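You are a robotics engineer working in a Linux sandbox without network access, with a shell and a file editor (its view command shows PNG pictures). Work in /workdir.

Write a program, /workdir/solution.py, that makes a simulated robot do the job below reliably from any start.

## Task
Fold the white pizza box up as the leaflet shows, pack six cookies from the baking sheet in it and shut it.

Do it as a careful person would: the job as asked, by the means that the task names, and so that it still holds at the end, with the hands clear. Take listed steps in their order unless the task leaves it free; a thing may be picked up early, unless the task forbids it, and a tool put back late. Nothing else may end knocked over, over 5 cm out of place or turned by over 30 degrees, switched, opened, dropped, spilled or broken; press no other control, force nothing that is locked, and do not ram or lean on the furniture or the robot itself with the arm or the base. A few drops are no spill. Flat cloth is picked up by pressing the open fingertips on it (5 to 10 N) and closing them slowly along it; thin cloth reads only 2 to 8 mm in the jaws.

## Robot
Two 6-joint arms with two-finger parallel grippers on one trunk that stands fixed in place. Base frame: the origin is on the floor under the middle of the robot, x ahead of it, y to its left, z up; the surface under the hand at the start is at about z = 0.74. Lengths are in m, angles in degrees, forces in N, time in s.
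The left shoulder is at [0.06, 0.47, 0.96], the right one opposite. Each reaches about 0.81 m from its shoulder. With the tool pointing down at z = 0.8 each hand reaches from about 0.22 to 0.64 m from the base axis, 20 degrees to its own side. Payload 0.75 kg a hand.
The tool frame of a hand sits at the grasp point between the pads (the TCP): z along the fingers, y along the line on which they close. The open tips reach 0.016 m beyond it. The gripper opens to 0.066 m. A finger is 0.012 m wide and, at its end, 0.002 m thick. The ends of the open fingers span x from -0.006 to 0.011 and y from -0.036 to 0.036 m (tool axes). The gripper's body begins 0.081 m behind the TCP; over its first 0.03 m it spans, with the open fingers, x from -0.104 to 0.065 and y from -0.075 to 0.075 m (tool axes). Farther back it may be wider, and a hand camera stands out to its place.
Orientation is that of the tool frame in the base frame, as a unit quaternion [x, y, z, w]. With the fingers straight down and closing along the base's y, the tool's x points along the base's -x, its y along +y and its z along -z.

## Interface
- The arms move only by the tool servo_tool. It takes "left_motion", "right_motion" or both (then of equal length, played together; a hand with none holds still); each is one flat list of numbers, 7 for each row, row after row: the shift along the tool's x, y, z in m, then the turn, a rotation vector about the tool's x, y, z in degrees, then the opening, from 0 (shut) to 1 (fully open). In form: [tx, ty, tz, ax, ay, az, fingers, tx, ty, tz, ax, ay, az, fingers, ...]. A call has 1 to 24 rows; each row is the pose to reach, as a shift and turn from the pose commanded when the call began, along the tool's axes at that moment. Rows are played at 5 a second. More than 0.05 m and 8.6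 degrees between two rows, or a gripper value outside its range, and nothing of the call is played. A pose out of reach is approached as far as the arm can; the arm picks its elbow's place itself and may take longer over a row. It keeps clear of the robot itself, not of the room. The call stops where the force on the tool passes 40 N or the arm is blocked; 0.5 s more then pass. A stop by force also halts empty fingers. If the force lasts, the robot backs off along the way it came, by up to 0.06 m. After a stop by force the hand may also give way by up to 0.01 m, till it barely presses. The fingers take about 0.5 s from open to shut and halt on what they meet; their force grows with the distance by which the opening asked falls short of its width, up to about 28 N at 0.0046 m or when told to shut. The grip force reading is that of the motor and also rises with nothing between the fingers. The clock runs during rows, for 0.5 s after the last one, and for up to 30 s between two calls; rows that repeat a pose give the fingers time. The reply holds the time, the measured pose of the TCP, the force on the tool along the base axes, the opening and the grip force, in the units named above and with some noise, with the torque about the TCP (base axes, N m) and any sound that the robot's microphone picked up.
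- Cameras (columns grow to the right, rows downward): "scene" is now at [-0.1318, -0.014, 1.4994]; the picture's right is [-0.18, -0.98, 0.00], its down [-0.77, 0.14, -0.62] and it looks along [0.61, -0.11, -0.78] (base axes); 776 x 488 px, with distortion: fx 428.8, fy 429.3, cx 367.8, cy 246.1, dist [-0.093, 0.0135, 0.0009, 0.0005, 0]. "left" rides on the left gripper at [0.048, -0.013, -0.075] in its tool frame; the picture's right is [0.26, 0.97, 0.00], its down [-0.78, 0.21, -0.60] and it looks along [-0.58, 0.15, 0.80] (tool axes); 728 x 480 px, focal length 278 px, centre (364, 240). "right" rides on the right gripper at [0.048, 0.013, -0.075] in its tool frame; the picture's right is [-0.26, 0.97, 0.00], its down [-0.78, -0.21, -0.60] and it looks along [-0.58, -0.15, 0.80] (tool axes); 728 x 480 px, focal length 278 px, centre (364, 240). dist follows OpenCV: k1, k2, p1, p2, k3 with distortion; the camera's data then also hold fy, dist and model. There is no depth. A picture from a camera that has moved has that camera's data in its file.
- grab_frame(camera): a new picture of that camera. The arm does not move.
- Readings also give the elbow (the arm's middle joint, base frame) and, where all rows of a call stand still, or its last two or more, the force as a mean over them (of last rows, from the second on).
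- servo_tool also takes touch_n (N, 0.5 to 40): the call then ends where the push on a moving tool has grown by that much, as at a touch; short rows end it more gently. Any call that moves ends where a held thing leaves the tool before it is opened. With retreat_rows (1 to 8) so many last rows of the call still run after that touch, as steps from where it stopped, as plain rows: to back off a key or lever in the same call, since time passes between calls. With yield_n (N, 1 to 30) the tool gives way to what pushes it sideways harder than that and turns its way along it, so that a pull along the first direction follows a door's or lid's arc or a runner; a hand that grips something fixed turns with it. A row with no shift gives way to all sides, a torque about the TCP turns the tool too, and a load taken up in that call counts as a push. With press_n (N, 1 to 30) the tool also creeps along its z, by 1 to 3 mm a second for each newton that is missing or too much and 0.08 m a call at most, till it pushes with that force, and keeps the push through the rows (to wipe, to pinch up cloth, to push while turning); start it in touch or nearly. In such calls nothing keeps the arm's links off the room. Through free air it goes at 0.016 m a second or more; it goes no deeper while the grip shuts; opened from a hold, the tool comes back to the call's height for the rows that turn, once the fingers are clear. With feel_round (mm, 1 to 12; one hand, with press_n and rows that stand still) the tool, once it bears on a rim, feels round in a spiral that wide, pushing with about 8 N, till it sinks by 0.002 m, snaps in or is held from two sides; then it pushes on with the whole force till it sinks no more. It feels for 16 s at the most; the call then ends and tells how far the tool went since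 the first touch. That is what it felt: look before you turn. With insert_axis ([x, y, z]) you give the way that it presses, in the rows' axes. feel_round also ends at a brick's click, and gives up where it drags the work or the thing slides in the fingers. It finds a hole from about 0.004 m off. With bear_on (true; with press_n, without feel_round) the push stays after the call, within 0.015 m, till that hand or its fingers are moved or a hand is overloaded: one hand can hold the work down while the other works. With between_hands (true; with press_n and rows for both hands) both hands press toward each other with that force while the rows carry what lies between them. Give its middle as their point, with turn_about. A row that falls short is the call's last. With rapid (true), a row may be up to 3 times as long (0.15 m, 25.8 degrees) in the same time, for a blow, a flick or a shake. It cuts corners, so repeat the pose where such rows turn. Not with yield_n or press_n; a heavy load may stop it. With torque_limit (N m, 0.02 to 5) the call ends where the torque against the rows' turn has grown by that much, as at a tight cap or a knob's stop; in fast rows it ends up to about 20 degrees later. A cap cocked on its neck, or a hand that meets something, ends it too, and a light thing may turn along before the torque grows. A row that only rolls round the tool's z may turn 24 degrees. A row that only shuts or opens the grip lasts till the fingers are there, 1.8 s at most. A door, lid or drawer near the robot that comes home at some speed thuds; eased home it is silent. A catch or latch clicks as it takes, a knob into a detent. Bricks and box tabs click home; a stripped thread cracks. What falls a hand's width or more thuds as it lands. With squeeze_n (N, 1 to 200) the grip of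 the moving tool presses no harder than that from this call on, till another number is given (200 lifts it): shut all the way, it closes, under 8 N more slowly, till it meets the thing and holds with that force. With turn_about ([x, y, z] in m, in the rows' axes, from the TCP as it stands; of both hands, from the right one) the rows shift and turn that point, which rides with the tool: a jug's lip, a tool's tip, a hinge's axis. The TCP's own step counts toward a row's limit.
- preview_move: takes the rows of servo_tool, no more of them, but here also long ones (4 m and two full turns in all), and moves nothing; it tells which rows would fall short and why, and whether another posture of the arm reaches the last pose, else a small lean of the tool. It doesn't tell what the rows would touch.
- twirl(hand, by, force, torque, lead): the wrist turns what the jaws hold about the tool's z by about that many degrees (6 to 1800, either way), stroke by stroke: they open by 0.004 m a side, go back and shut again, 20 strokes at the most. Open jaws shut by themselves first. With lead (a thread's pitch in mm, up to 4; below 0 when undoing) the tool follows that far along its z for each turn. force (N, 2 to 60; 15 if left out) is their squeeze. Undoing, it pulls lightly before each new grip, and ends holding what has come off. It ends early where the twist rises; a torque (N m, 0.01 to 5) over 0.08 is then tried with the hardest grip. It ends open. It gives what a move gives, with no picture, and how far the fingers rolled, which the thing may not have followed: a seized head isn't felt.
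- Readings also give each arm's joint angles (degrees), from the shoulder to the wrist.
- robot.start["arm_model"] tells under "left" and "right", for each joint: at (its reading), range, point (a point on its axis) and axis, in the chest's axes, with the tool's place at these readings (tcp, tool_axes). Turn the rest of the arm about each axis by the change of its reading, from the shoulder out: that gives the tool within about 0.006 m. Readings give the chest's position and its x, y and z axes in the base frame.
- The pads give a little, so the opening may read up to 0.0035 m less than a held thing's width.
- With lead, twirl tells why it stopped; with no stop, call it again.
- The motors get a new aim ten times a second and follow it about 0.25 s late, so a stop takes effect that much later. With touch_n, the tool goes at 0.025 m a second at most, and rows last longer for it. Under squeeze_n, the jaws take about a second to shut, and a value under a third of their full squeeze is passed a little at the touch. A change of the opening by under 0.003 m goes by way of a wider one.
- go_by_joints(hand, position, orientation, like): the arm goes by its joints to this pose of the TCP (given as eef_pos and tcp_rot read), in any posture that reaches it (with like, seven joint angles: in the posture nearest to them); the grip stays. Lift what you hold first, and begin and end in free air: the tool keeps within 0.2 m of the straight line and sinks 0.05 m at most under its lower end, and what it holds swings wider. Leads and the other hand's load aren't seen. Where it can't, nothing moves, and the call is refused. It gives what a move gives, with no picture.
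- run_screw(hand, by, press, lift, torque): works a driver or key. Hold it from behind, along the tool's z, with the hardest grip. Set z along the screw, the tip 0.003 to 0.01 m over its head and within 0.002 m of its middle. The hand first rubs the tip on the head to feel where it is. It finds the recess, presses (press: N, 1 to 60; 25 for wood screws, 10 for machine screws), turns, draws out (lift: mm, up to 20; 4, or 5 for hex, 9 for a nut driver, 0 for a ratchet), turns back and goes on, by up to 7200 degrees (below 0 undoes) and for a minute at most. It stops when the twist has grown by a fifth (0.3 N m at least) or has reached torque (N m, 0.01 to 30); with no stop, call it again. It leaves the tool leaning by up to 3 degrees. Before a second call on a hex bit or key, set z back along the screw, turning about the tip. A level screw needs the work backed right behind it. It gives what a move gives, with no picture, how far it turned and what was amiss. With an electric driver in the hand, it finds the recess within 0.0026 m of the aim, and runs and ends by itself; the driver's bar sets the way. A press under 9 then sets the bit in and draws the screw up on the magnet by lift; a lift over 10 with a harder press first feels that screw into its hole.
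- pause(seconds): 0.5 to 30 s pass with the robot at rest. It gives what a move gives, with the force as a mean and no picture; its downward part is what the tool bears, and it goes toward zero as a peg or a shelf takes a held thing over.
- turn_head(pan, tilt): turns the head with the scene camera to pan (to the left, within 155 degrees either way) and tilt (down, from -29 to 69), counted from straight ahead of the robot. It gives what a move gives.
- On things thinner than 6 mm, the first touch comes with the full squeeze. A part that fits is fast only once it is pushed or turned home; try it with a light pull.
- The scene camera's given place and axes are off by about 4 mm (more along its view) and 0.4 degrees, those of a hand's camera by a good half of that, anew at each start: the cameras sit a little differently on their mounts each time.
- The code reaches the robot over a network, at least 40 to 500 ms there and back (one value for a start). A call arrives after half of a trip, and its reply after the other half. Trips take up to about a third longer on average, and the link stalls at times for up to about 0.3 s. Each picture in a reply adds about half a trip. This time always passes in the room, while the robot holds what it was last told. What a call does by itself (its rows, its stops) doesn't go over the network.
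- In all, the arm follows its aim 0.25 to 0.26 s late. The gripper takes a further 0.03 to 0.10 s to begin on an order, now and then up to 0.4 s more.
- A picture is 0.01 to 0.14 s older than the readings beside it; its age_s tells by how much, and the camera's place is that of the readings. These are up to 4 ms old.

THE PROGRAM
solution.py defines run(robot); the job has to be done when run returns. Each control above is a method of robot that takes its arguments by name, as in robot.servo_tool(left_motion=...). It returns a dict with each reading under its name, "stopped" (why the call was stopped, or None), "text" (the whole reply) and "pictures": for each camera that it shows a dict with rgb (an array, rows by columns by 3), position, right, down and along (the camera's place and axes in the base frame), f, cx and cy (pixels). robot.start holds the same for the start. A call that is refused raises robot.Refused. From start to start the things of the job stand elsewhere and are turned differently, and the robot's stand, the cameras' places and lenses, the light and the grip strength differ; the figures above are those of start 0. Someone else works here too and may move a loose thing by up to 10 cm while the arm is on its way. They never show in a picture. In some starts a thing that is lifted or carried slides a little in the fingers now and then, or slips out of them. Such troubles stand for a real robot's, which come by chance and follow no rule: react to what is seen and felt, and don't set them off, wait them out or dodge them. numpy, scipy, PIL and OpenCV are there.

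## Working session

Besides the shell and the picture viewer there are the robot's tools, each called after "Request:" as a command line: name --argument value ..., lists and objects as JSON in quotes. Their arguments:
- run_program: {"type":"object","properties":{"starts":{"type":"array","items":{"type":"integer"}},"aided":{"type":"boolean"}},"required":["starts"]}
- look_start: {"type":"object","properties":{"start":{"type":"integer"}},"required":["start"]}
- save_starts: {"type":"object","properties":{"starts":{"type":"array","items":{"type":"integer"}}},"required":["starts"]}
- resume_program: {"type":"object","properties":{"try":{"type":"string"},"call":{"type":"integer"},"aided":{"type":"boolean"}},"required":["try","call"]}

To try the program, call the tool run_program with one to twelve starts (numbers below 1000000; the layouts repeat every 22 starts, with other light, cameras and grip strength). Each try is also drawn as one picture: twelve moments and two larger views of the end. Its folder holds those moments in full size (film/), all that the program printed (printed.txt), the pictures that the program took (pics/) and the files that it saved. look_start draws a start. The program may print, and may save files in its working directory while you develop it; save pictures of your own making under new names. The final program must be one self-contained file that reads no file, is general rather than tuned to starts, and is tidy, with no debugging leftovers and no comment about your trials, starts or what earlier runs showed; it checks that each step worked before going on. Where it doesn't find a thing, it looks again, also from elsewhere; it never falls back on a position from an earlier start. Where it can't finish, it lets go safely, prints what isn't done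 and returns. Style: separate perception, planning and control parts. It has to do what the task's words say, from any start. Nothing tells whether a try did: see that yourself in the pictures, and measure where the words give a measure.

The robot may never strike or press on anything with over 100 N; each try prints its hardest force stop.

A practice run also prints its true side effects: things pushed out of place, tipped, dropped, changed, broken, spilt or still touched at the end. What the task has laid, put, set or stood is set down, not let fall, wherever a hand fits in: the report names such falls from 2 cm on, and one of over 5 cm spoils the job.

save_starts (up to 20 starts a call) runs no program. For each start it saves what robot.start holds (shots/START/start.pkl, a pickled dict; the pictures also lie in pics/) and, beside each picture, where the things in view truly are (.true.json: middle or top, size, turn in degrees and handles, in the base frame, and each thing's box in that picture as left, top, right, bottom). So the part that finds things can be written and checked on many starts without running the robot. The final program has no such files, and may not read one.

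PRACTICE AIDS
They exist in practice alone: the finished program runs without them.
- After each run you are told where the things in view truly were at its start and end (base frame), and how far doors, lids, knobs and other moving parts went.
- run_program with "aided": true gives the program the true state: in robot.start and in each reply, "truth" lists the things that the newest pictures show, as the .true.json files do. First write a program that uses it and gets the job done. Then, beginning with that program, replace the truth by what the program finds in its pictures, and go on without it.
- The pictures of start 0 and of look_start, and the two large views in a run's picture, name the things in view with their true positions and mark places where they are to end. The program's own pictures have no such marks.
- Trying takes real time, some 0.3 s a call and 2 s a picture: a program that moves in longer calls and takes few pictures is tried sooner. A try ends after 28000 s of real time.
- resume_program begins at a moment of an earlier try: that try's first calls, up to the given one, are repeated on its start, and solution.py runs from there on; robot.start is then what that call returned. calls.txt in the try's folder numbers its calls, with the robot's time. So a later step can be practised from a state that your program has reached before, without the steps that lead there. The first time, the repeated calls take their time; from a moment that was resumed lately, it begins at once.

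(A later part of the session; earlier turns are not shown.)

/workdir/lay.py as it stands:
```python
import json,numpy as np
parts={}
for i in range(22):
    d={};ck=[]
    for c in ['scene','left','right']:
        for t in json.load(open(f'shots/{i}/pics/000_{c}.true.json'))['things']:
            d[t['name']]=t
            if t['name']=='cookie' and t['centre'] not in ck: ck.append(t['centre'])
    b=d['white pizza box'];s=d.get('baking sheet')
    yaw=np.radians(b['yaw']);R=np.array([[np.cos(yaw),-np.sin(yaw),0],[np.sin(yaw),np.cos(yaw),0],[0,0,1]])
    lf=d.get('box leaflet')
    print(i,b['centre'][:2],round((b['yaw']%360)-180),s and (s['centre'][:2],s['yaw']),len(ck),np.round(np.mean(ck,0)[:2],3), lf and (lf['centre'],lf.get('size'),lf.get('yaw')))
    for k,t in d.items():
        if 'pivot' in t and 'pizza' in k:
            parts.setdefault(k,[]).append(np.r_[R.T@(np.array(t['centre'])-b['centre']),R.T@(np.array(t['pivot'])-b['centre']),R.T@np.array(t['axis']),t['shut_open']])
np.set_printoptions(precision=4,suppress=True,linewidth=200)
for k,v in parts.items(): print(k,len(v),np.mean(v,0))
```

View /workdir/v/m2.png

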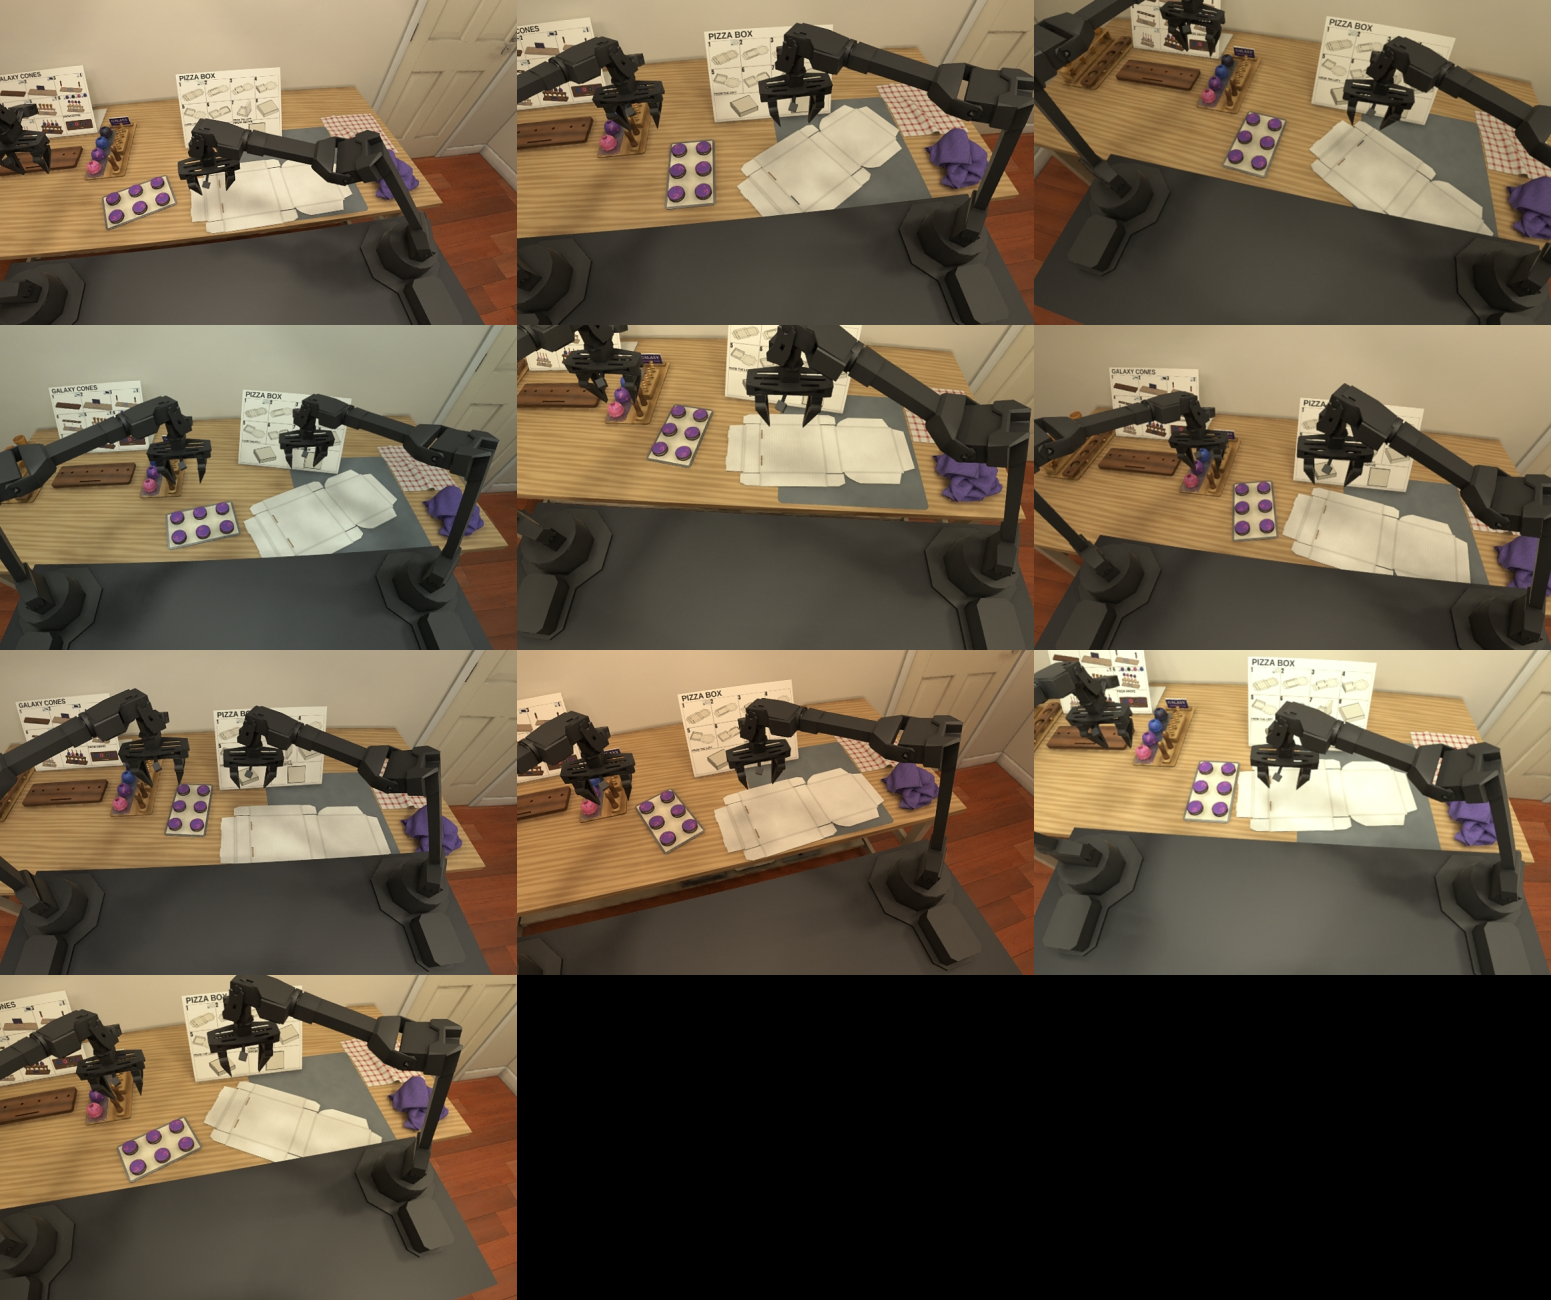

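```bash
cd /workdir; cat > solution.py <<'E'
import numpy as np, json, os, time, sys
from scipy.spatial.transform import Rotation as Rot
np.set_printoptions(precision=4,suppress=True,linewidth=200)
def pose(r,h): return np.array(r[h+'_eef_pos']),Rot.from_quat(r[h+'_tcp_rot']).as_matrix()
def down(yaw=0,pitch=0):
    return Rot.from_euler('z',yaw,degrees=True).as_matrix()@Rot.from_euler('y',pitch,degrees=True).as_matrix()@np.diag([-1,1,-1.])
def run(robot):
    print(os.getcwd(), os.listdir('.'), os.path.exists('/workdir/lay.py'))
    print([m for m in dir(robot) if not m.startswith('_')])
    r=robot.start
    cmd={h:pose(r,h) for h in('left','right')}
    seen={}
    def note(r):
        for t in r.get('truth',[]) or []:
            if isinstance(t,dict): seen[t['name']]=t
    def go(h,p,R,g=1):
        p0,R0=cmd[h]
        d=R0.T@(np.array(p)-p0); w=Rot.from_matrix(R0.T@R).as_rotvec(degrees=True)
        n=int(max(np.linalg.norm(d)/0.04,np.linalg.norm(w)/8))+1
        rows=[]
        for i in range(1,n+1): rows+=[*(d*i/n),*(w*i/n),g]
        rows+=[*d,*w,g]
        t=time.time()
        r=robot.servo_tool(**{h+'_motion':[float(x) for x in rows]})
        cmd[h]=(np.array(p),R)
        q,Q=pose(r,h)
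        print('go',h,p,'err',q-p,Rot.from_matrix(Q@R.T).as_rotvec(degrees=True),r['stopped'],list(r.get('pictures',{})),round(time.time()-t,2))
        note(r)
        return r
    r=go('right',[0.45,-0.3,0.95],down(0,0))
    print(r['text']); print(list(r))
    r=robot.grab_frame(camera='right'); note(r); print(r['text'][:600])
    r=go('right',[0.52,-0.22,0.95],down(0,-15))
    r=robot.grab_frame(camera='right'); note(r)
    r=go('right',[0.42,-0.42,0.9],down(0,25))
    r=robot.grab_frame(camera='right'); note(r)
    r=go('right',[0.40,-0.15,0.88],down(0,25))
    r=robot.grab_frame(camera='right'); note(r)
    r=go('right',[0.42,-0.30,1.0],down(0,30))
    r=robot.grab_frame(camera='right'); note(r)
    r=robot.turn_head(pan=-20,tilt=50); note(r); print(r['text'])
    r=robot.grab_frame(camera='scene'); note(r)
    for k,t in seen.items(): print(json.dumps(t))
E
```

```text
(no output)
```

Request:
run_program --starts '[0]' --aided true

```text
start 0: the program ran to its end; ended at 12 s after 12 calls; force stops 0; side effects: none; picture: runs/003_start0/film.png
truly, at the start (base frame, m): white pizza box middle [0.443, -0.223, 0.741], turned -161.0 degrees; cookie middle [0.407, 0.16, 0.753], turned -161.0 degrees; white pizza box inside top [0.443, -0.225, 0.743], turned -161.0 degrees; cookie middle [0.338, 0.068, 0.753], turned 149.0 degrees; cookie middle [0.489, 0.172, 0.753], turned -61.0 degrees; cookie middle [0.501, 0.093, 0.753], turned -11.0 degrees; cookie middle [0.419, 0.081, 0.753], turned -111.0 degrees; cookie middle [0.326, 0.148, 0.753], turned 99.0 degrees; white pizza box right front ear middle [0.288, -0.142, 0.741], turned to -0.0 degrees (shut 90.0, open 0.0); white pizza box front wall middle [0.402, -0.104, 0.741],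 turned to -0.0 degrees (shut 90.0, open 0.0); white pizza box wall top middle [0.393, -0.078, 0.741], turned to -0.0 degrees (shut 90.0, open 0.0); white pizza box inner wall middle [0.385, -0.053, 0.741], turned to 0.0 degrees (shut 90.0, open 0.0); white pizza box right side middle [0.329, -0.262, 0.741], turned to 0.0 degrees (shut 90.0, open 0.0); baking sheet middle [0.413, 0.12, 0.742], turned -81.0 degrees; white pizza box left front ear middle [0.516, -0.064, 0.741], turned to -0.0 degrees (shut 90.0, open 0.0); white pizza box left side middle [0.557, -0.184, 0.741], turned to 0.0 degrees (shut 90.0, open 0.0)
truly, at the end (base frame, m): white pizza box middle [0.443, -0.223, 0.741], turned -161.0 degrees; cookie middle [0.407, 0.16, 0.753], turned -161.0 degrees; white pizza box inside top [0.443, -0.225, 0.743], turned -161.0 degrees; cookie middle [0.338, 0.068, 0.753], turned 149.0 degrees; cookie middle [0.489, 0.172, 0.753], turned -61.0 degrees; cookie middle [0.501, 0.093, 0.753], turned -11.0 degrees; cookie middle [0.419, 0.081, 0.753], turned -111.0 degrees; cookie middle [0.326, 0.148, 0.753], turned 99.0 degrees; white pizza box back wall middle [0.484, -0.342, 0.741], turned to -0.0 degrees (shut 90.0, open 0.0); white pizza box right side middle [0.329, -0.262, 0.741], turned to 0.0 degrees (shut 90.0, open 0.0); white pizza box right back ear middle [0.369, -0.381, 0.741], turned to 0.0 degrees (shut 90.0, open 0.0); white pizza box left side middle [0.557, -0.184, 0.741], turned to 0.0 degrees (shut 90.0, open 0.0); white pizza box left back ear middle [0.597, -0.303, 0.741], turned to 0.0 degrees (shut 90.0, open 0.0); white pizza box lid middle [0.523, -0.456, 0.741], turned to 0.0 degrees (shut 90.0, open 0.0); white pizza box front wall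 middle [0.402, -0.104, 0.741], turned to -0.0 degrees (shut 90.0, open 0.0); white pizza box right lid wing middle [0.419, -0.495, 0.741], turned to 0.0 degrees (shut 90.0, open 0.0)
truly, parts that move: white pizza box right front ear turns from 90 (shut) to 0 (open) degrees: -0 at the start, -0 to -0 on the way, -0 at the end; white pizza box front wall turns from 90 (shut) to 0 (open) degrees: -0 at the start, -0 to -0 on the way, -0 at the end; white pizza box wall top turns from 90 (shut) to 0 (open) degrees: -0 at the start, -0 to -0 on the way, -0 at the end; white pizza box inner wall turns from 90 (shut) to 0 (open) degrees: 0 at the start, 0 to 0 on the way, 0 at the end; white pizza box right side turns from 90 (shut) to 0 (open) degrees: 0 at the start, 0 to 0 on the way, 0 at the end; white pizza box left front ear turns from 90 (shut) to 0 (open) degrees: -0 at the start, -0 to -0 on the way, -0 at the end; white pizza box left side turns from 90 (shut) to 0 (open) degrees: 0 at the start, 0 to 0 on the way, 0 at the end; white pizza box back wall turns from 90 (shut) to 0 (open) degrees: -0 at the start, -0 to -0 on the way, -0 at the end
 0.0]}
{"name": "white pizza box left back ear", "centre": [0.597, -0.303, 0.741], "handles": [[0.595, -0.325, 0.741]], "moves": "turns", "axis": [-0.95, -0.32, 0.0], "pivot": [0.589, -0.277, 0.741], "now": 0.0, "shut_open": [90.0, 0.0]}
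{"name": "white pizza box left side", "centre": [0.557, -0.184, 0.741], "moves": "turns", "axis": [0.32, -0.95, 0.0], "pivot": [0.534, -0.192, 0.741], "now": 0.0, "shut_open": [90.0, 0.0]}
{"name": "white pizza box lid", "centre": [0.523, -0.456, 0.741], "moves": "turns", "axis": [-0.95, -0.32, 0.0], "pivot": [0.491, -0.365, 0.741], "now": 0.0, "shut_open": [90.0, 0.0]}
{"name": "white pizza box right lid wing", "centre": [0.419, -0.495, 0.741], "handles": [[0.41, -0.51, 0.741]], "moves": "turns", "axis": [-0.32, 0.95, 0.0], "pivot": [0.435, -0.486, 0.741], "now": 0.0, "shut_open": [90.0, 0.0]}
{"name": "white pizza box front wall", "centre": [0.402, -0.104, 0.741], "moves": "turns", "axis": [0.95, 0.32, 0.0], "pivot": [0.41, -0.127, 0.741], "now": -0.0, "shut_open": [90.0, 0.0]}
{"name": "box leaflet", "centre": [0.744, -0.18, 0.873], "size": [0.42, 0.193, 0.265], "yaw": -85.0, "tilt": 0, "foot_top_z": [0.74, 1.005]}
{"name": "white pizza box left front ear", "centre": [0.516, -0.064, 0.741], "handles": [[0.499, -0.045, 0.741]], "moves": "turns", "axis": [0.95, 0.32, 0.0], "pivot": [0.526, -0.091, 0.741], "now": -0.0, "shut_open": [90.0, 0.0]}
{"name": "white pizza box wall top", "centre": [0.393, -0.078, 0.741], "moves": "turns", "axis": [0.95, 0.32, 0.0], "pivot": [0.395, -0.082, 0.741], "now": -0.0, "shut_open": [90.0, 0.0]}
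{"name": "white pizza box lid flap", "centre": [0.56, -0.566, 0.741], "handles": [[0.564, -0.578, 0.741]], "moves": "turns", "axis": [-0.95, -0.32, 0.0], "pivot": [0.554, -0.547, 0.741], "now": 0.0, "shut_open": [90.0, 0.0]}
{"name": "white pizza box left lid wing", "centre": [0.629, -0.423, 0.741], "handles": [[0.644, -0.429, 0.741]], "moves": "turns", "axis": [0.32, -0.95, 0.0], "pivot": [0.61, -0.427, 0.741], "now": 0.0, "shut_open": [90.0, 0.0]}
{"name": "white pizza box inner wall", "centre": [0.385, -0.053, 0.741], "handles": [[0.38, -0.038, 0.741]], "moves": "turns", "axis": [0.95, 0.32, 0.0], "pivot": [0.392, -0.075, 0.741], "now": 0.0, "shut_open": [90.0, 0.0]}
{"name": "white pizza box right front ear", "centre": [0.288, -0.142, 0.741], "handles": [[0.284, -0.119, 0.741]], "moves": "turns", "axis": [0.95, 0.32, 0.0], "pivot": [0.296, -0.169, 0.741], "now": -0.0, "shut_open": [90.0, 0.0]}
```

```bash
cd /workdir; ls -R runs/003_start0 | head -60; cut -c1-900 runs/003_start0/printed.txt | grep -v '^{"name'| head -70; cat runs/003_start0/calls.txt | cut -c1-200
```

```text
runs/003_start0:
calls.txt
film
film.png
pics
printed.txt
solution.py

runs/003_start0/film:
00_0s.png
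01_0s.png
02_6s.png
03_6s.png
04_6s.png
05_12s.png
06_12s.png
07_12s.png
08_12s.png
09_12s.png
10_12s.png
11_12s.png

runs/003_start0/pics:
000_left.json
000_left.png
000_right.json
000_right.png
000_scene.json
000_scene.png
002_right.json
002_right.png
004_right.json
004_right.png
007_right.json
007_right.png
009_right.json
009_right.png
011_right.json
011_right.png
014_scene.json
014_scene.png
/workdir/runs/003_start0 ['.link', 'solution.py', 'printed.txt', 'pics'] True
['Refused', 'start']
go right [0.45, -0.3, 0.95] err [0.0001 0.     0.0037] [ 0.6875 -0.3438 -0.1146] None [] 1.11
clock: 2.0
left_eef_pos: [0.3158, 0.1607, 1.0588]
left_tcp_rot: [0.002, 1.0, 0.008, -0.003]
left_force: [-1.0, 0.4, -0.4]
left_moment: [-0.03, 0.03, -0.03]
left_gripper_width: 0.0658
left_grip_force: 0.0
left_joint angles: [50.5, 8.8, 0.0, 79.0, -0.2, 93.1, 50.3]
left_elbow: [0.1278, 0.3881, 1.2502]
right_eef_pos: [0.4501, -0.3, 0.9537]
right_tcp_rot: [0.001, 1.0, 0.006, 0.003]
right_force: [0.6, -0.4, 1.9]
right_moment: [-0.08, 0.12, 0.02]
right_gripper_width: 0.0663
right_grip_force: 0.1
right_joint angles: [23.3, 14.9, 0.0, 90.8, 0.6, 73.8, 23.2]
right_elbow: [0.1858, -0.4181, 1.2384]
right joints allow a turn about the tool's z of: [150.0, -190.0]
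chest position: [-0.0001, -0.0, 0.9601]
chest axes: [[1.0, 0.0, 0.0], [0.0, 1.0, 0.0], [0.0, 0.0, 1.0]]
head pan, tilt: [-10.5, 51.3]
['stopped', 'text', 'clock', 'left_eef_pos', 'left_tcp_rot', 'left_force', 'left_moment', 'left_gripper_width', 'left_grip_force', 'left_joint angles', 'left_elbow', 'right_eef_pos', 'right_tcp_rot', 'right_force', 'right_moment', 'right_gripper_width', 'right_grip_force', 'right_joint angles', 'right_elbow', "right joints allow a turn about the tool's z of", 'chest position', 'chest axes', 'head pan, tilt', 'truth', 'pictures']
taken
go right [0.52, -0.22, 0.95] err [-0.004  -0.001   0.0012] [0.5383 0.75   0.3021] None [] 0.8
go right [0.42, -0.42, 0.9] err [ 0.0033  0.0019 -0.0008] [ 0.7829 -0.7625 -0.1736] None [] 1.33
go right [0.4, -0.15, 0.88] err [0.0005 0.0005 0.0005] [ 0.0496 -0.0419  0.2238] None [] 1.22
go right [0.42, -0.3, 1.0] err [-0.0003  0.0014 -0.0107] [ 0.1917  1.6862 -0.17  ] None [] 1.02
clock: 11.7
left_eef_pos: [0.3158, 0.1605, 1.059]
left_tcp_rot: [0.002, 1.0, 0.008, -0.003]
left_force: [-0.5, 0.2, -0.5]
left_moment: [-0.03, 0.06, -0.01]
left_gripper_width: 0.0658
left_grip_force: 0.0
left_joint angles: [50.6, 8.9, 0.0, 79.0, -0.2, 93.1, 50.3]
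left_elbow: [0.1278, 0.3881, 1.2502]
right_eef_pos: [0.4196, -0.2987, 0.9899]
right_tcp_rot: [0.001, 0.962, 0.002, -0.272]
right_force: [1.8, 0.7, -3.0]
right_moment: [0.07, -0.1, -0.01]
right_gripper_width: 0.0663
right_grip_force: 0.1
right_joint angles: [20.1, 28.8, 0.0, 67.8, 11.6, 113.0, 21.9]
right_elbow: [0.2445, -0.4022, 1.1935]
chest position: [-0.0001, -0.0, 0.9601]
chest axes: [[1.0, 0.0, 0.0], [0.0, 1.0, 0.0], [0.0, 0.0, 1.0]]
head pan, tilt: [-20.0, 50.0]
1 2.0 s servo_tool
2 2.1 s grab_frame
3 3.6 s servo_tool
4 3.7 s grab_frame
5 5.8 s servo_tool
6 5.9 s grab_frame
7 8.2 s servo_tool
8 8.3 s grab_frame
9 10.1 s servo_tool
10 10.2 s grab_frame
11 11.7 s turn_head
12 11.8 s grab_frame
```

View /workdir/runs/003_start0/film.png

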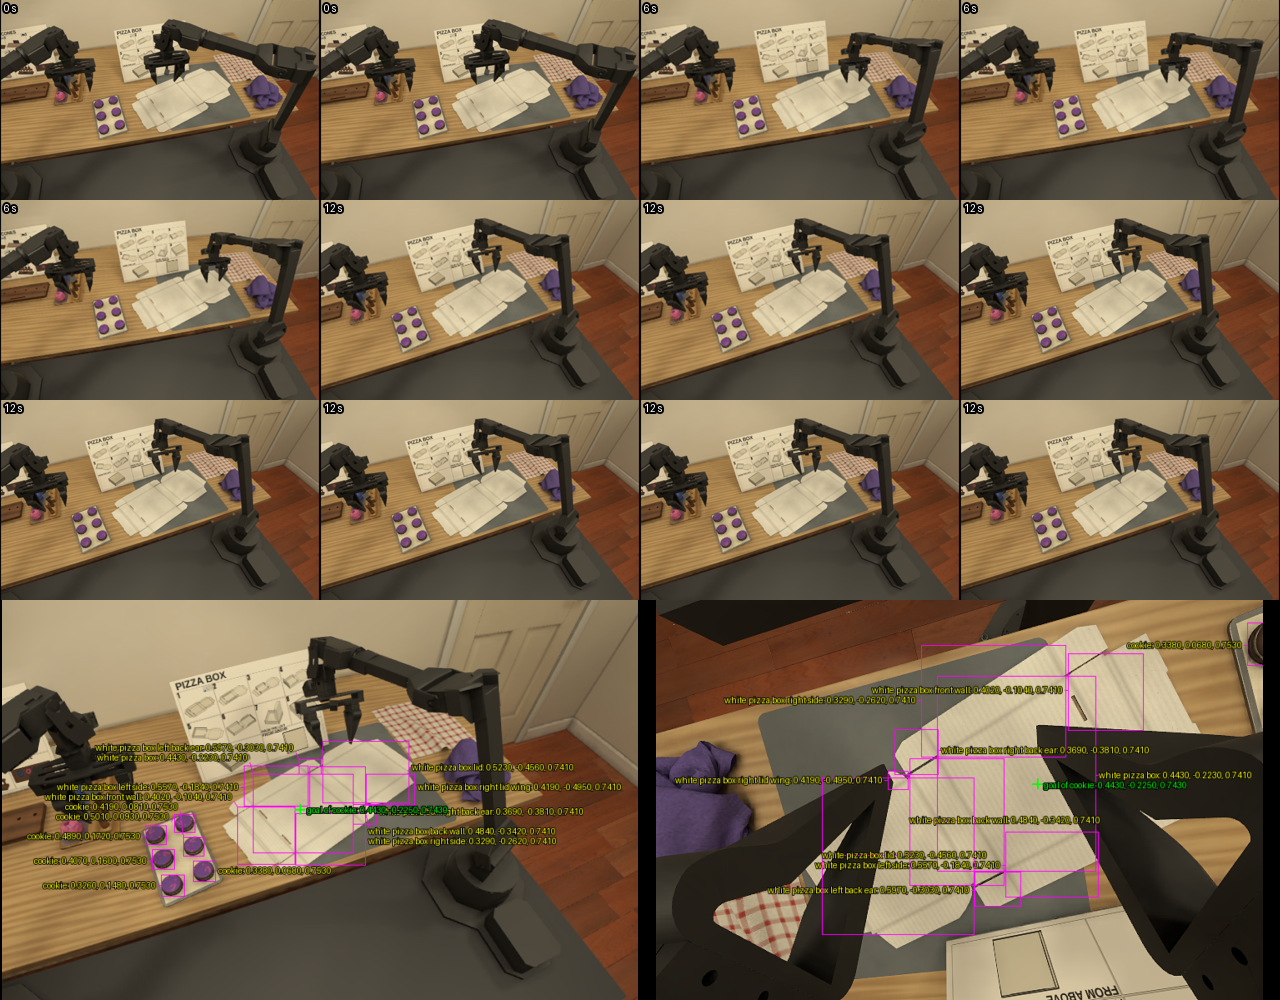

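```bash
cd /workdir; python3 -c "
import cv2,numpy as np
P='runs/003_start0/pics/'
ims=[cv2.imread(P+f) for f in ['002_right.png','004_right.png','007_right.png','009_right.png']]
cv2.imwrite('v/a.png',np.vstack([np.hstack(ims[:2]),np.hstack(ims[2:])]))
"
```

```text
(no output)
```

View /workdir/v/a.png

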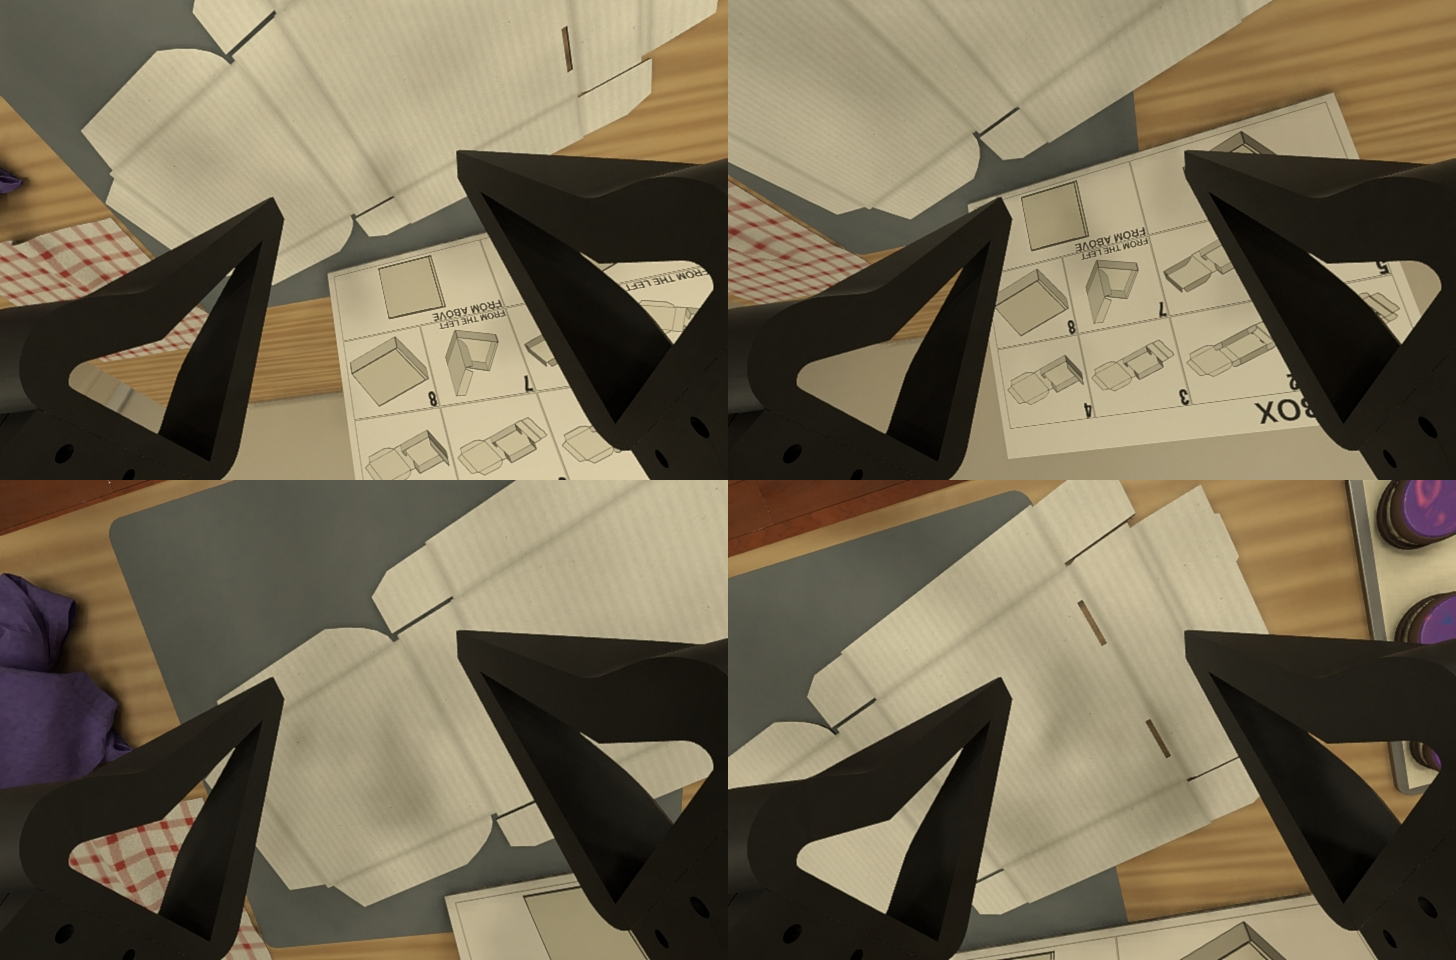

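```bash
cd /workdir; pip list 2>/dev/null | head -40; cat > rect.py <<'E'
import cv2,json,numpy as np,sys
def cam(f):
    c=json.load(open(f+'.json')); c['img']=cv2.imread(f+'.png'); return c
def proj(c,P):
    R=np.array([c['right'],c['down'],c['along']]); q=(P-np.array(c['position']))@R.T
    x,y=q[...,0]/q[...,2],q[...,1]/q[...,2]
    if 'dist' in c:
        k1,k2,p1,p2,k3=c['dist'];r2=x*x+y*y;s=1+k1*r2+k2*r2*r2+k3*r2**3
        x,y=x*s+2*p1*x*y+p2*(r2+2*x*x),y*s+p1*(r2+2*y*y)+2*p2*x*y
    return np.stack([c['f']*x+c['cx'],c.get('fy',c['f'])*y+c['cy']],-1)
def rect(c,ctr,yaw,s=2000,z=0.743,yr=(-0.23,0.41),xr=(-0.17,0.17)):
    a=np.radians(yaw);ex=np.array([np.cos(a),np.sin(a),0]);ey=np.array([-np.sin(a),np.cos(a),0])
    Y,X=np.meshgrid(np.arange(yr[0],yr[1],1/s),np.arange(xr[0],xr[1],1/s))
    P=np.array([ctr[0],ctr[1],z])+X[...,None]*ex+Y[...,None]*ey
    uv=proj(c,P).astype(np.float32)
    return cv2.remap(c['img'],uv[...,0],uv[...,1],cv2.INTER_CUBIC)
if __name__=='__main__':
    ims=[rect(cam('runs/003_start0/pics/'+f),(0.443,-0.223),-161.2) for f in ['014_scene','000_right']]
    cv2.imwrite('v/a.png',np.vstack(ims))
E
python3 rect.py
```

```text
(no output)
```

View /workdir/v/a.png

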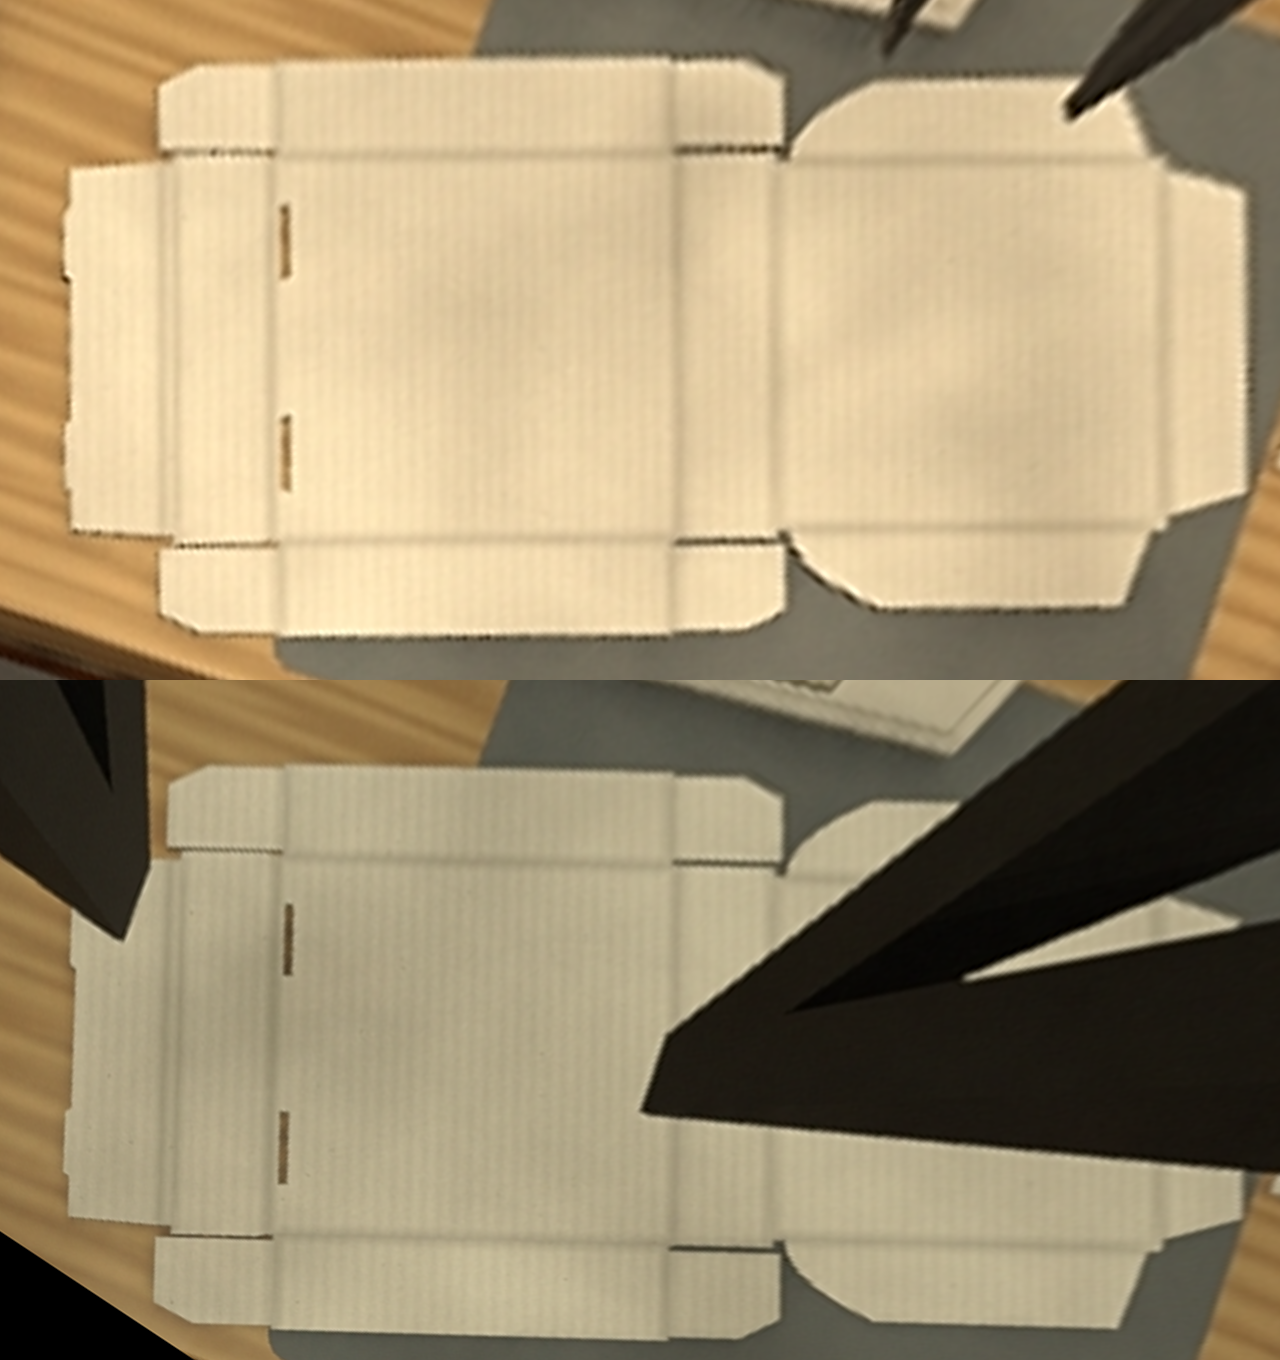

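```bash
cd /workdir; cat > dev.py <<'E'
import numpy as np, json, os, time, sys, cv2
from scipy.spatial.transform import Rotation as Rot
np.set_printoptions(precision=4,suppress=True,linewidth=200)
A=np.array
def rot(ax,d):
    if isinstance(ax,str): return Rot.from_euler(ax,d,degrees=True).as_matrix()
    ax=A(ax,float); return Rot.from_rotvec(ax/np.linalg.norm(ax)*d,degrees=True).as_matrix()
def rv(R): return Rot.from_matrix(R).as_rotvec(degrees=True)
def pose(r,h): return A(r[h+'_eef_pos']),Rot.from_quat(r[h+'_tcp_rot']).as_matrix()
DOWN=np.diag([-1,1,-1.])
def frame(z,y):
    z=A(z,float);z/=np.linalg.norm(z);y=A(y,float);y=y-z*(y@z);y/=np.linalg.norm(y);return np.c_[np.cross(y,z),y,z]
LOG=open('log.txt','a')
def log(*a): print(*a,file=LOG,flush=True)
class Dev:
    def __init__(s,robot):
        s.robot=robot;s.r=robot.start;s.cmd={h:pose(s.r,h) for h in('left','right')}
        s.g={h:min(1,s.r[h+'_gripper_width']/0.066) for h in s.cmd};s.seen={};s.n=0;s.note(s.r)
    def note(s,r):
        s.r=r;s.now={}
        for t in r.get('truth',[]) or []:
            s.seen[t['name'].replace('white pizza box ','')]=t;s.now[t['name'].replace('white pizza box ','')]=t
        return r
    def call(s,name,**k):
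        s.n+=1;return s.note(getattr(s.robot,name)(**k))
    def path(s,h,wps,g=None,step=0.04,ang=8,hold=1,**k):
        p0,R0=s.cmd[h];seq=[];p,R,gg=p0,R0,s.g[h]
        for w in wps:
            q,Q=A(w[0],float),w[1]; g1=w[2] if len(w)>2 else (gg if g is None else g)
            v=rv(R.T@Q);n=int(max(np.linalg.norm(q-p)/step,np.linalg.norm(v)/ang))+1
            for i in range(1,n+1): seq.append((p+(q-p)*i/n,R@Rot.from_rotvec(v*i/n,degrees=True).as_matrix(),gg+(g1-gg)*i/n if len(w)>2 else g1))
            p,R,gg=q,Q,g1
        seq+=[seq[-1]]*hold
        while seq:
            part,seq=seq[:20],seq[20:];p0,R0=s.cmd[h]
            rows=[float(x) for p,R,gg in part for x in(*(R0.T@(p-p0)),*rv(R0.T@R),min(1,max(0,gg)))]
            r=s.call('servo_tool',**{h+'_motion':rows},**k)
            s.cmd[h]=part[-1][:2];s.g[h]=part[-1][2]
            if r['stopped']:
                log('STOP',r['stopped']);s.cmd[h]=pose(r,h);break
        return r
    def go(s,h,p,R=None,g=None,**k):
        return s.path(h,[(p,s.cmd[h][1] if R is None else R)],g=g,**k)
    def rep(s,h,tag=''):
        q,Q=pose(s.r,h);p,R=s.cmd[h]
        log(s.n,tag,h[0],'p',q,'e',np.round((q-p)*1e3,1),np.round(rv(Q@R.T),1),'F',s.r[h+'_force'],'w',s.r[h+'_gripper_width'],s.state())
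    def state(s):
        o=''
        b=s.now.get('white pizza box')
        if b: o+=f"box{b['centre']} {b['yaw']} t{b['tilt']}"
        for k,t in s.now.items():
            if 'now' in t and abs(t['now'])>0.5: o+=f" {''.join(w[0] for w in k.split())}={t['now']:.0f}"
        return o
    def pic(s,c,name=None):
        r=s.call('grab_frame',camera=c);p=r['pictures'][c]
        if name:
            cv2.imwrite(name+'.png',p['rgb'][...,::-1]);json.dump({k:(v.tolist() if hasattr(v,'tolist') else v) for k,v in p.items() if k!='rgb'},open(name+'.json','w'))
        return p
    def boxframe(s):
        b=s.seen['white pizza box'];return A([*b['centre'][:2],0.74]),rot('z',b['yaw'])
E
cat > solution.py <<'E'
import sys; sys.path.insert(0,'/workdir')
from dev import *
def run(robot):
    d=Dev(robot);h='right'
    d.call('turn_head',pan=0,tilt=45)
    c=d.pic('scene');al=c['along'];dn=c['down']
    P=c['position']+0.30*al+A([0,0.03,0])
    d.go('left',[0.25,0.35,1.06])
    d.go(h,[0.25,-0.1,1.2],frame([0,1,-0.5],[-1,0,0])@rot('z',0))
    d.rep(h)
    for i,(y,g) in enumerate([(dn,1),(dn,0),(al,0)]):
        R=frame([0,1,0],y)
        if np.linalg.norm(rv(R.T@d.cmd[h][1]))>100: R=R@rot('z',180)
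        d.go(h,P,R,g=g,hold=3);d.rep(h);d.pic('scene',f'g{i}');log(R)
    log(robot.preview_move(right_motion=[0,0,-0.01,0,0,0,1])['text'])
    log(robot.preview_move(right_motion=[0,0,0.6,0,0,0,1]))
E
```

```text
(no output)
```

Request:
run_program --starts '[0]'

```text
start 0: the program ran to its end; ended at 16 s after 12 calls; force stops 0; side effects: none; picture: runs/004_start0/film.png
truly, at the start (base frame, m): white pizza box middle [0.443, -0.223, 0.741], turned -161.0 degrees; cookie middle [0.407, 0.16, 0.753], turned -161.0 degrees; white pizza box inside top [0.443, -0.225, 0.743], turned -161.0 degrees; cookie middle [0.338, 0.068, 0.753], turned 149.0 degrees; cookie middle [0.489, 0.172, 0.753], turned -61.0 degrees; cookie middle [0.501, 0.093, 0.753], turned -11.0 degrees; cookie middle [0.419, 0.081, 0.753], turned -111.0 degrees; cookie middle [0.326, 0.148, 0.753], turned 99.0 degrees; white pizza box right front ear middle [0.288, -0.142, 0.741], turned to -0.0 degrees (shut 90.0, open 0.0); white pizza box front wall middle [0.402, -0.104, 0.741], turned to -0.0 degrees (shut 90.0, open 0.0); white pizza box wall top middle [0.393, -0.078, 0.741], turned to -0.0 degrees (shut 90.0, open 0.0); white pizza box inner wall middle [0.385, -0.053, 0.741], turned to 0.0 degrees (shut 90.0, open 0.0); white pizza box right side middle [0.329, -0.262, 0.741], turned to 0.0 degrees (shut 90.0, open 0.0); baking sheet middle [0.413, 0.12, 0.742], turned -81.0 degrees; white pizza box left front ear middle [0.516, -0.064, 0.741], turned to -0.0 degrees (shut 90.0, open 0.0); white pizza box left side middle [0.557, -0.184, 0.741], turned to 0.0 degrees (shut 90.0, open 0.0)
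truly, at the end (base frame, m): white pizza box middle [0.443, -0.223, 0.741], turned -161.0 degrees; cookie middle [0.407, 0.16, 0.753], turned -161.0 degrees; white pizza box inside top [0.443, -0.225, 0.743], turned -161.0 degrees; cookie middle [0.338, 0.068, 0.753], turned 149.0 degrees; cookie middle [0.489, 0.172, 0.753], turned -61.0 degrees; cookie middle [0.501, 0.093, 0.753], turned -11.0 degrees; cookie middle [0.419, 0.081, 0.753], turned -111.0 degrees; cookie middle [0.326, 0.148, 0.753], turned 99.0 degrees; stand pillar middle [0.566, 0.302, 0.789], turned -90.0 degrees; baking sheet middle [0.413, 0.12, 0.742], turned -81.0 degrees; pink ice cream ball middle [0.576, 0.39, 0.771], turned -20.0 degrees
truly, parts that move: white pizza box right front ear turns from 90 (shut) to 0 (open) degrees: -0 at the start, -0 to -0 on the way, -0 at the end; white pizza box front wall turns from 90 (shut) to 0 (open) degrees: -0 at the start, -0 to -0 on the way, -0 at the end; white pizza box wall top turns from 90 (shut) to 0 (open) degrees: -0 at the start, -0 to -0 on the way, -0 at the end; white pizza box inner wall turns from 90 (shut) to 0 (open) degrees: 0 at the start, 0 to 0 on the way, 0 at the end; white pizza box right side turns from 90 (shut) to 0 (open) degrees: 0 at the start, 0 to 0 on the way, 0 at the end; white pizza box left front ear turns from 90 (shut) to 0 (open) degrees: -0 at the start, -0 to -0 on the way, -0 at the end; white pizza box left side turns from 90 (shut) to 0 (open) degrees: 0 at the start, 0 to 0 on the way, 0 at the end; white pizza box right back ear turns from 90 (shut) to 0 (open) degrees: 0 at the start, 0 to 0 on the way, 0 at the end
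```

```bash
cd /workdir/runs/004_start0; cat log.txt | cut -c1-700; python3 -c "
import cv2,numpy as np
ims=[cv2.imread(f'g{i}.png')[70:420,200:700] for i in range(3)]
cv2.imwrite('/workdir/v/a.png',np.hstack(ims))
"
```

```text
4  r p [ 0.2491 -0.1006  1.1981] e [-0.9 -0.6 -1.9] [-0.1 -0.2  0.1] F [1.3, 2.9, 1.5] w 0.0663 
5  r p [0.0851 0.0273 1.2907] e [-1.9 -2.3 -4.9] [-0.6 -0.7  0.2] F [-0.9, -4.0, -1.3] w 0.0663 
[[ 0.7062 -0.708   0.    ]
 [ 0.      0.      1.    ]
 [-0.708  -0.7062  0.    ]]
7  r p [0.0859 0.0274 1.2916] e [-1.1 -2.2 -4. ] [-0.3 -0.5 -0.1] F [0.0, -3.4, -2.7] w 0.0003 
[[ 0.7062 -0.708   0.    ]
 [ 0.      0.      1.    ]
 [-0.708  -0.7062  0.    ]]
9  r p [0.0848 0.0278 1.2934] e [-2.2 -1.8 -2.2] [-0.3 -0.3 -0.1] F [-0.3, -1.4, -0.6] w 0.0003 
[[ 0.708   0.7062  0.    ]
 [-0.      0.      1.    ]
 [ 0.7062 -0.708   0.    ]]
every row is in reach
{'stopped': None, 'text': 'right hand would fall short: row 1 (row 1: the arm is stretched; short by 0.395 m and 0.0 degrees; no clear posture reaches the last pose from here)', 'right hand would fall short': 'row 1 (row 1: the arm is stretched; short by 0.395 m and 0.0 degrees; no clear posture reaches the last pose from here)', 'pictures': {}}
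```

View /workdir/v/a.png

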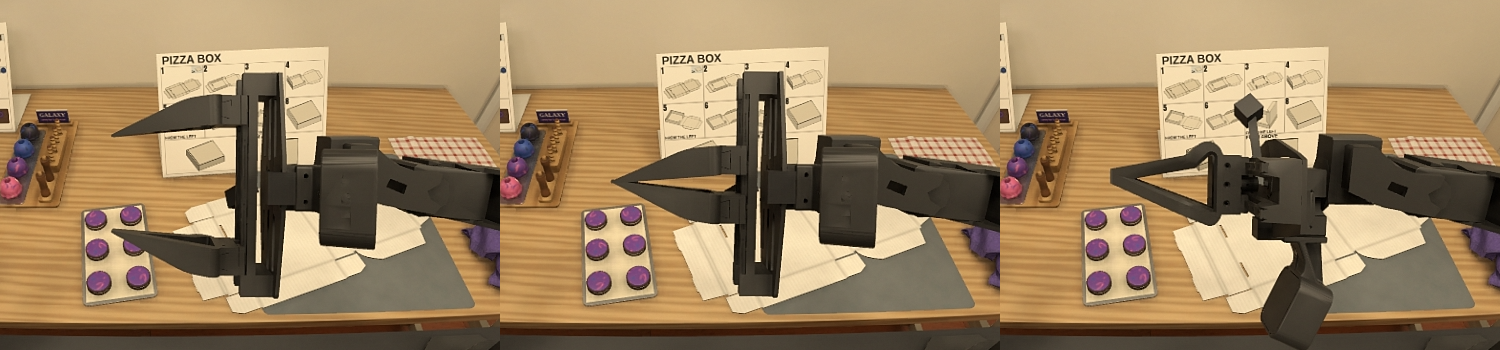

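```bash
cd /workdir/runs/004_start0; python3 -c "
import cv2,numpy as np
ims=[cv2.resize(cv2.imread(f'g{i}.png')[130:430,295:595],None,fx=2.5,fy=2.5,interpolation=cv2.INTER_CUBIC) for i in (1,2)]
m=np.hstack(ims); m=(255*(m/255.)**0.6).astype('uint8')
cv2.imwrite('/workdir/v/a.png',m)
import json,sys
sys.path.insert(0,'/workdir')
from rect import *
c=cam('g1');print((proj(c,np.array([[0.0859,0.0274,1.2916],[0.0859,0.0434,1.2916],[0.0859,0.0274-0.081,1.2916]]))-[295,130])*2.5)
c=cam('g2');print((proj(c,np.array([[0.0848,0.0278,1.2934],[0.0848,0.0438,1.2934]]))-[295,130])*2.5)
"
```

```text
[[ 83.59456749 303.02886549]
 [ 27.0484142  303.07138761]
 [370.44197981 302.79509572]]
[[ 81.50196918 301.3574026 ]
 [ 24.5775101  301.40217412]]
```

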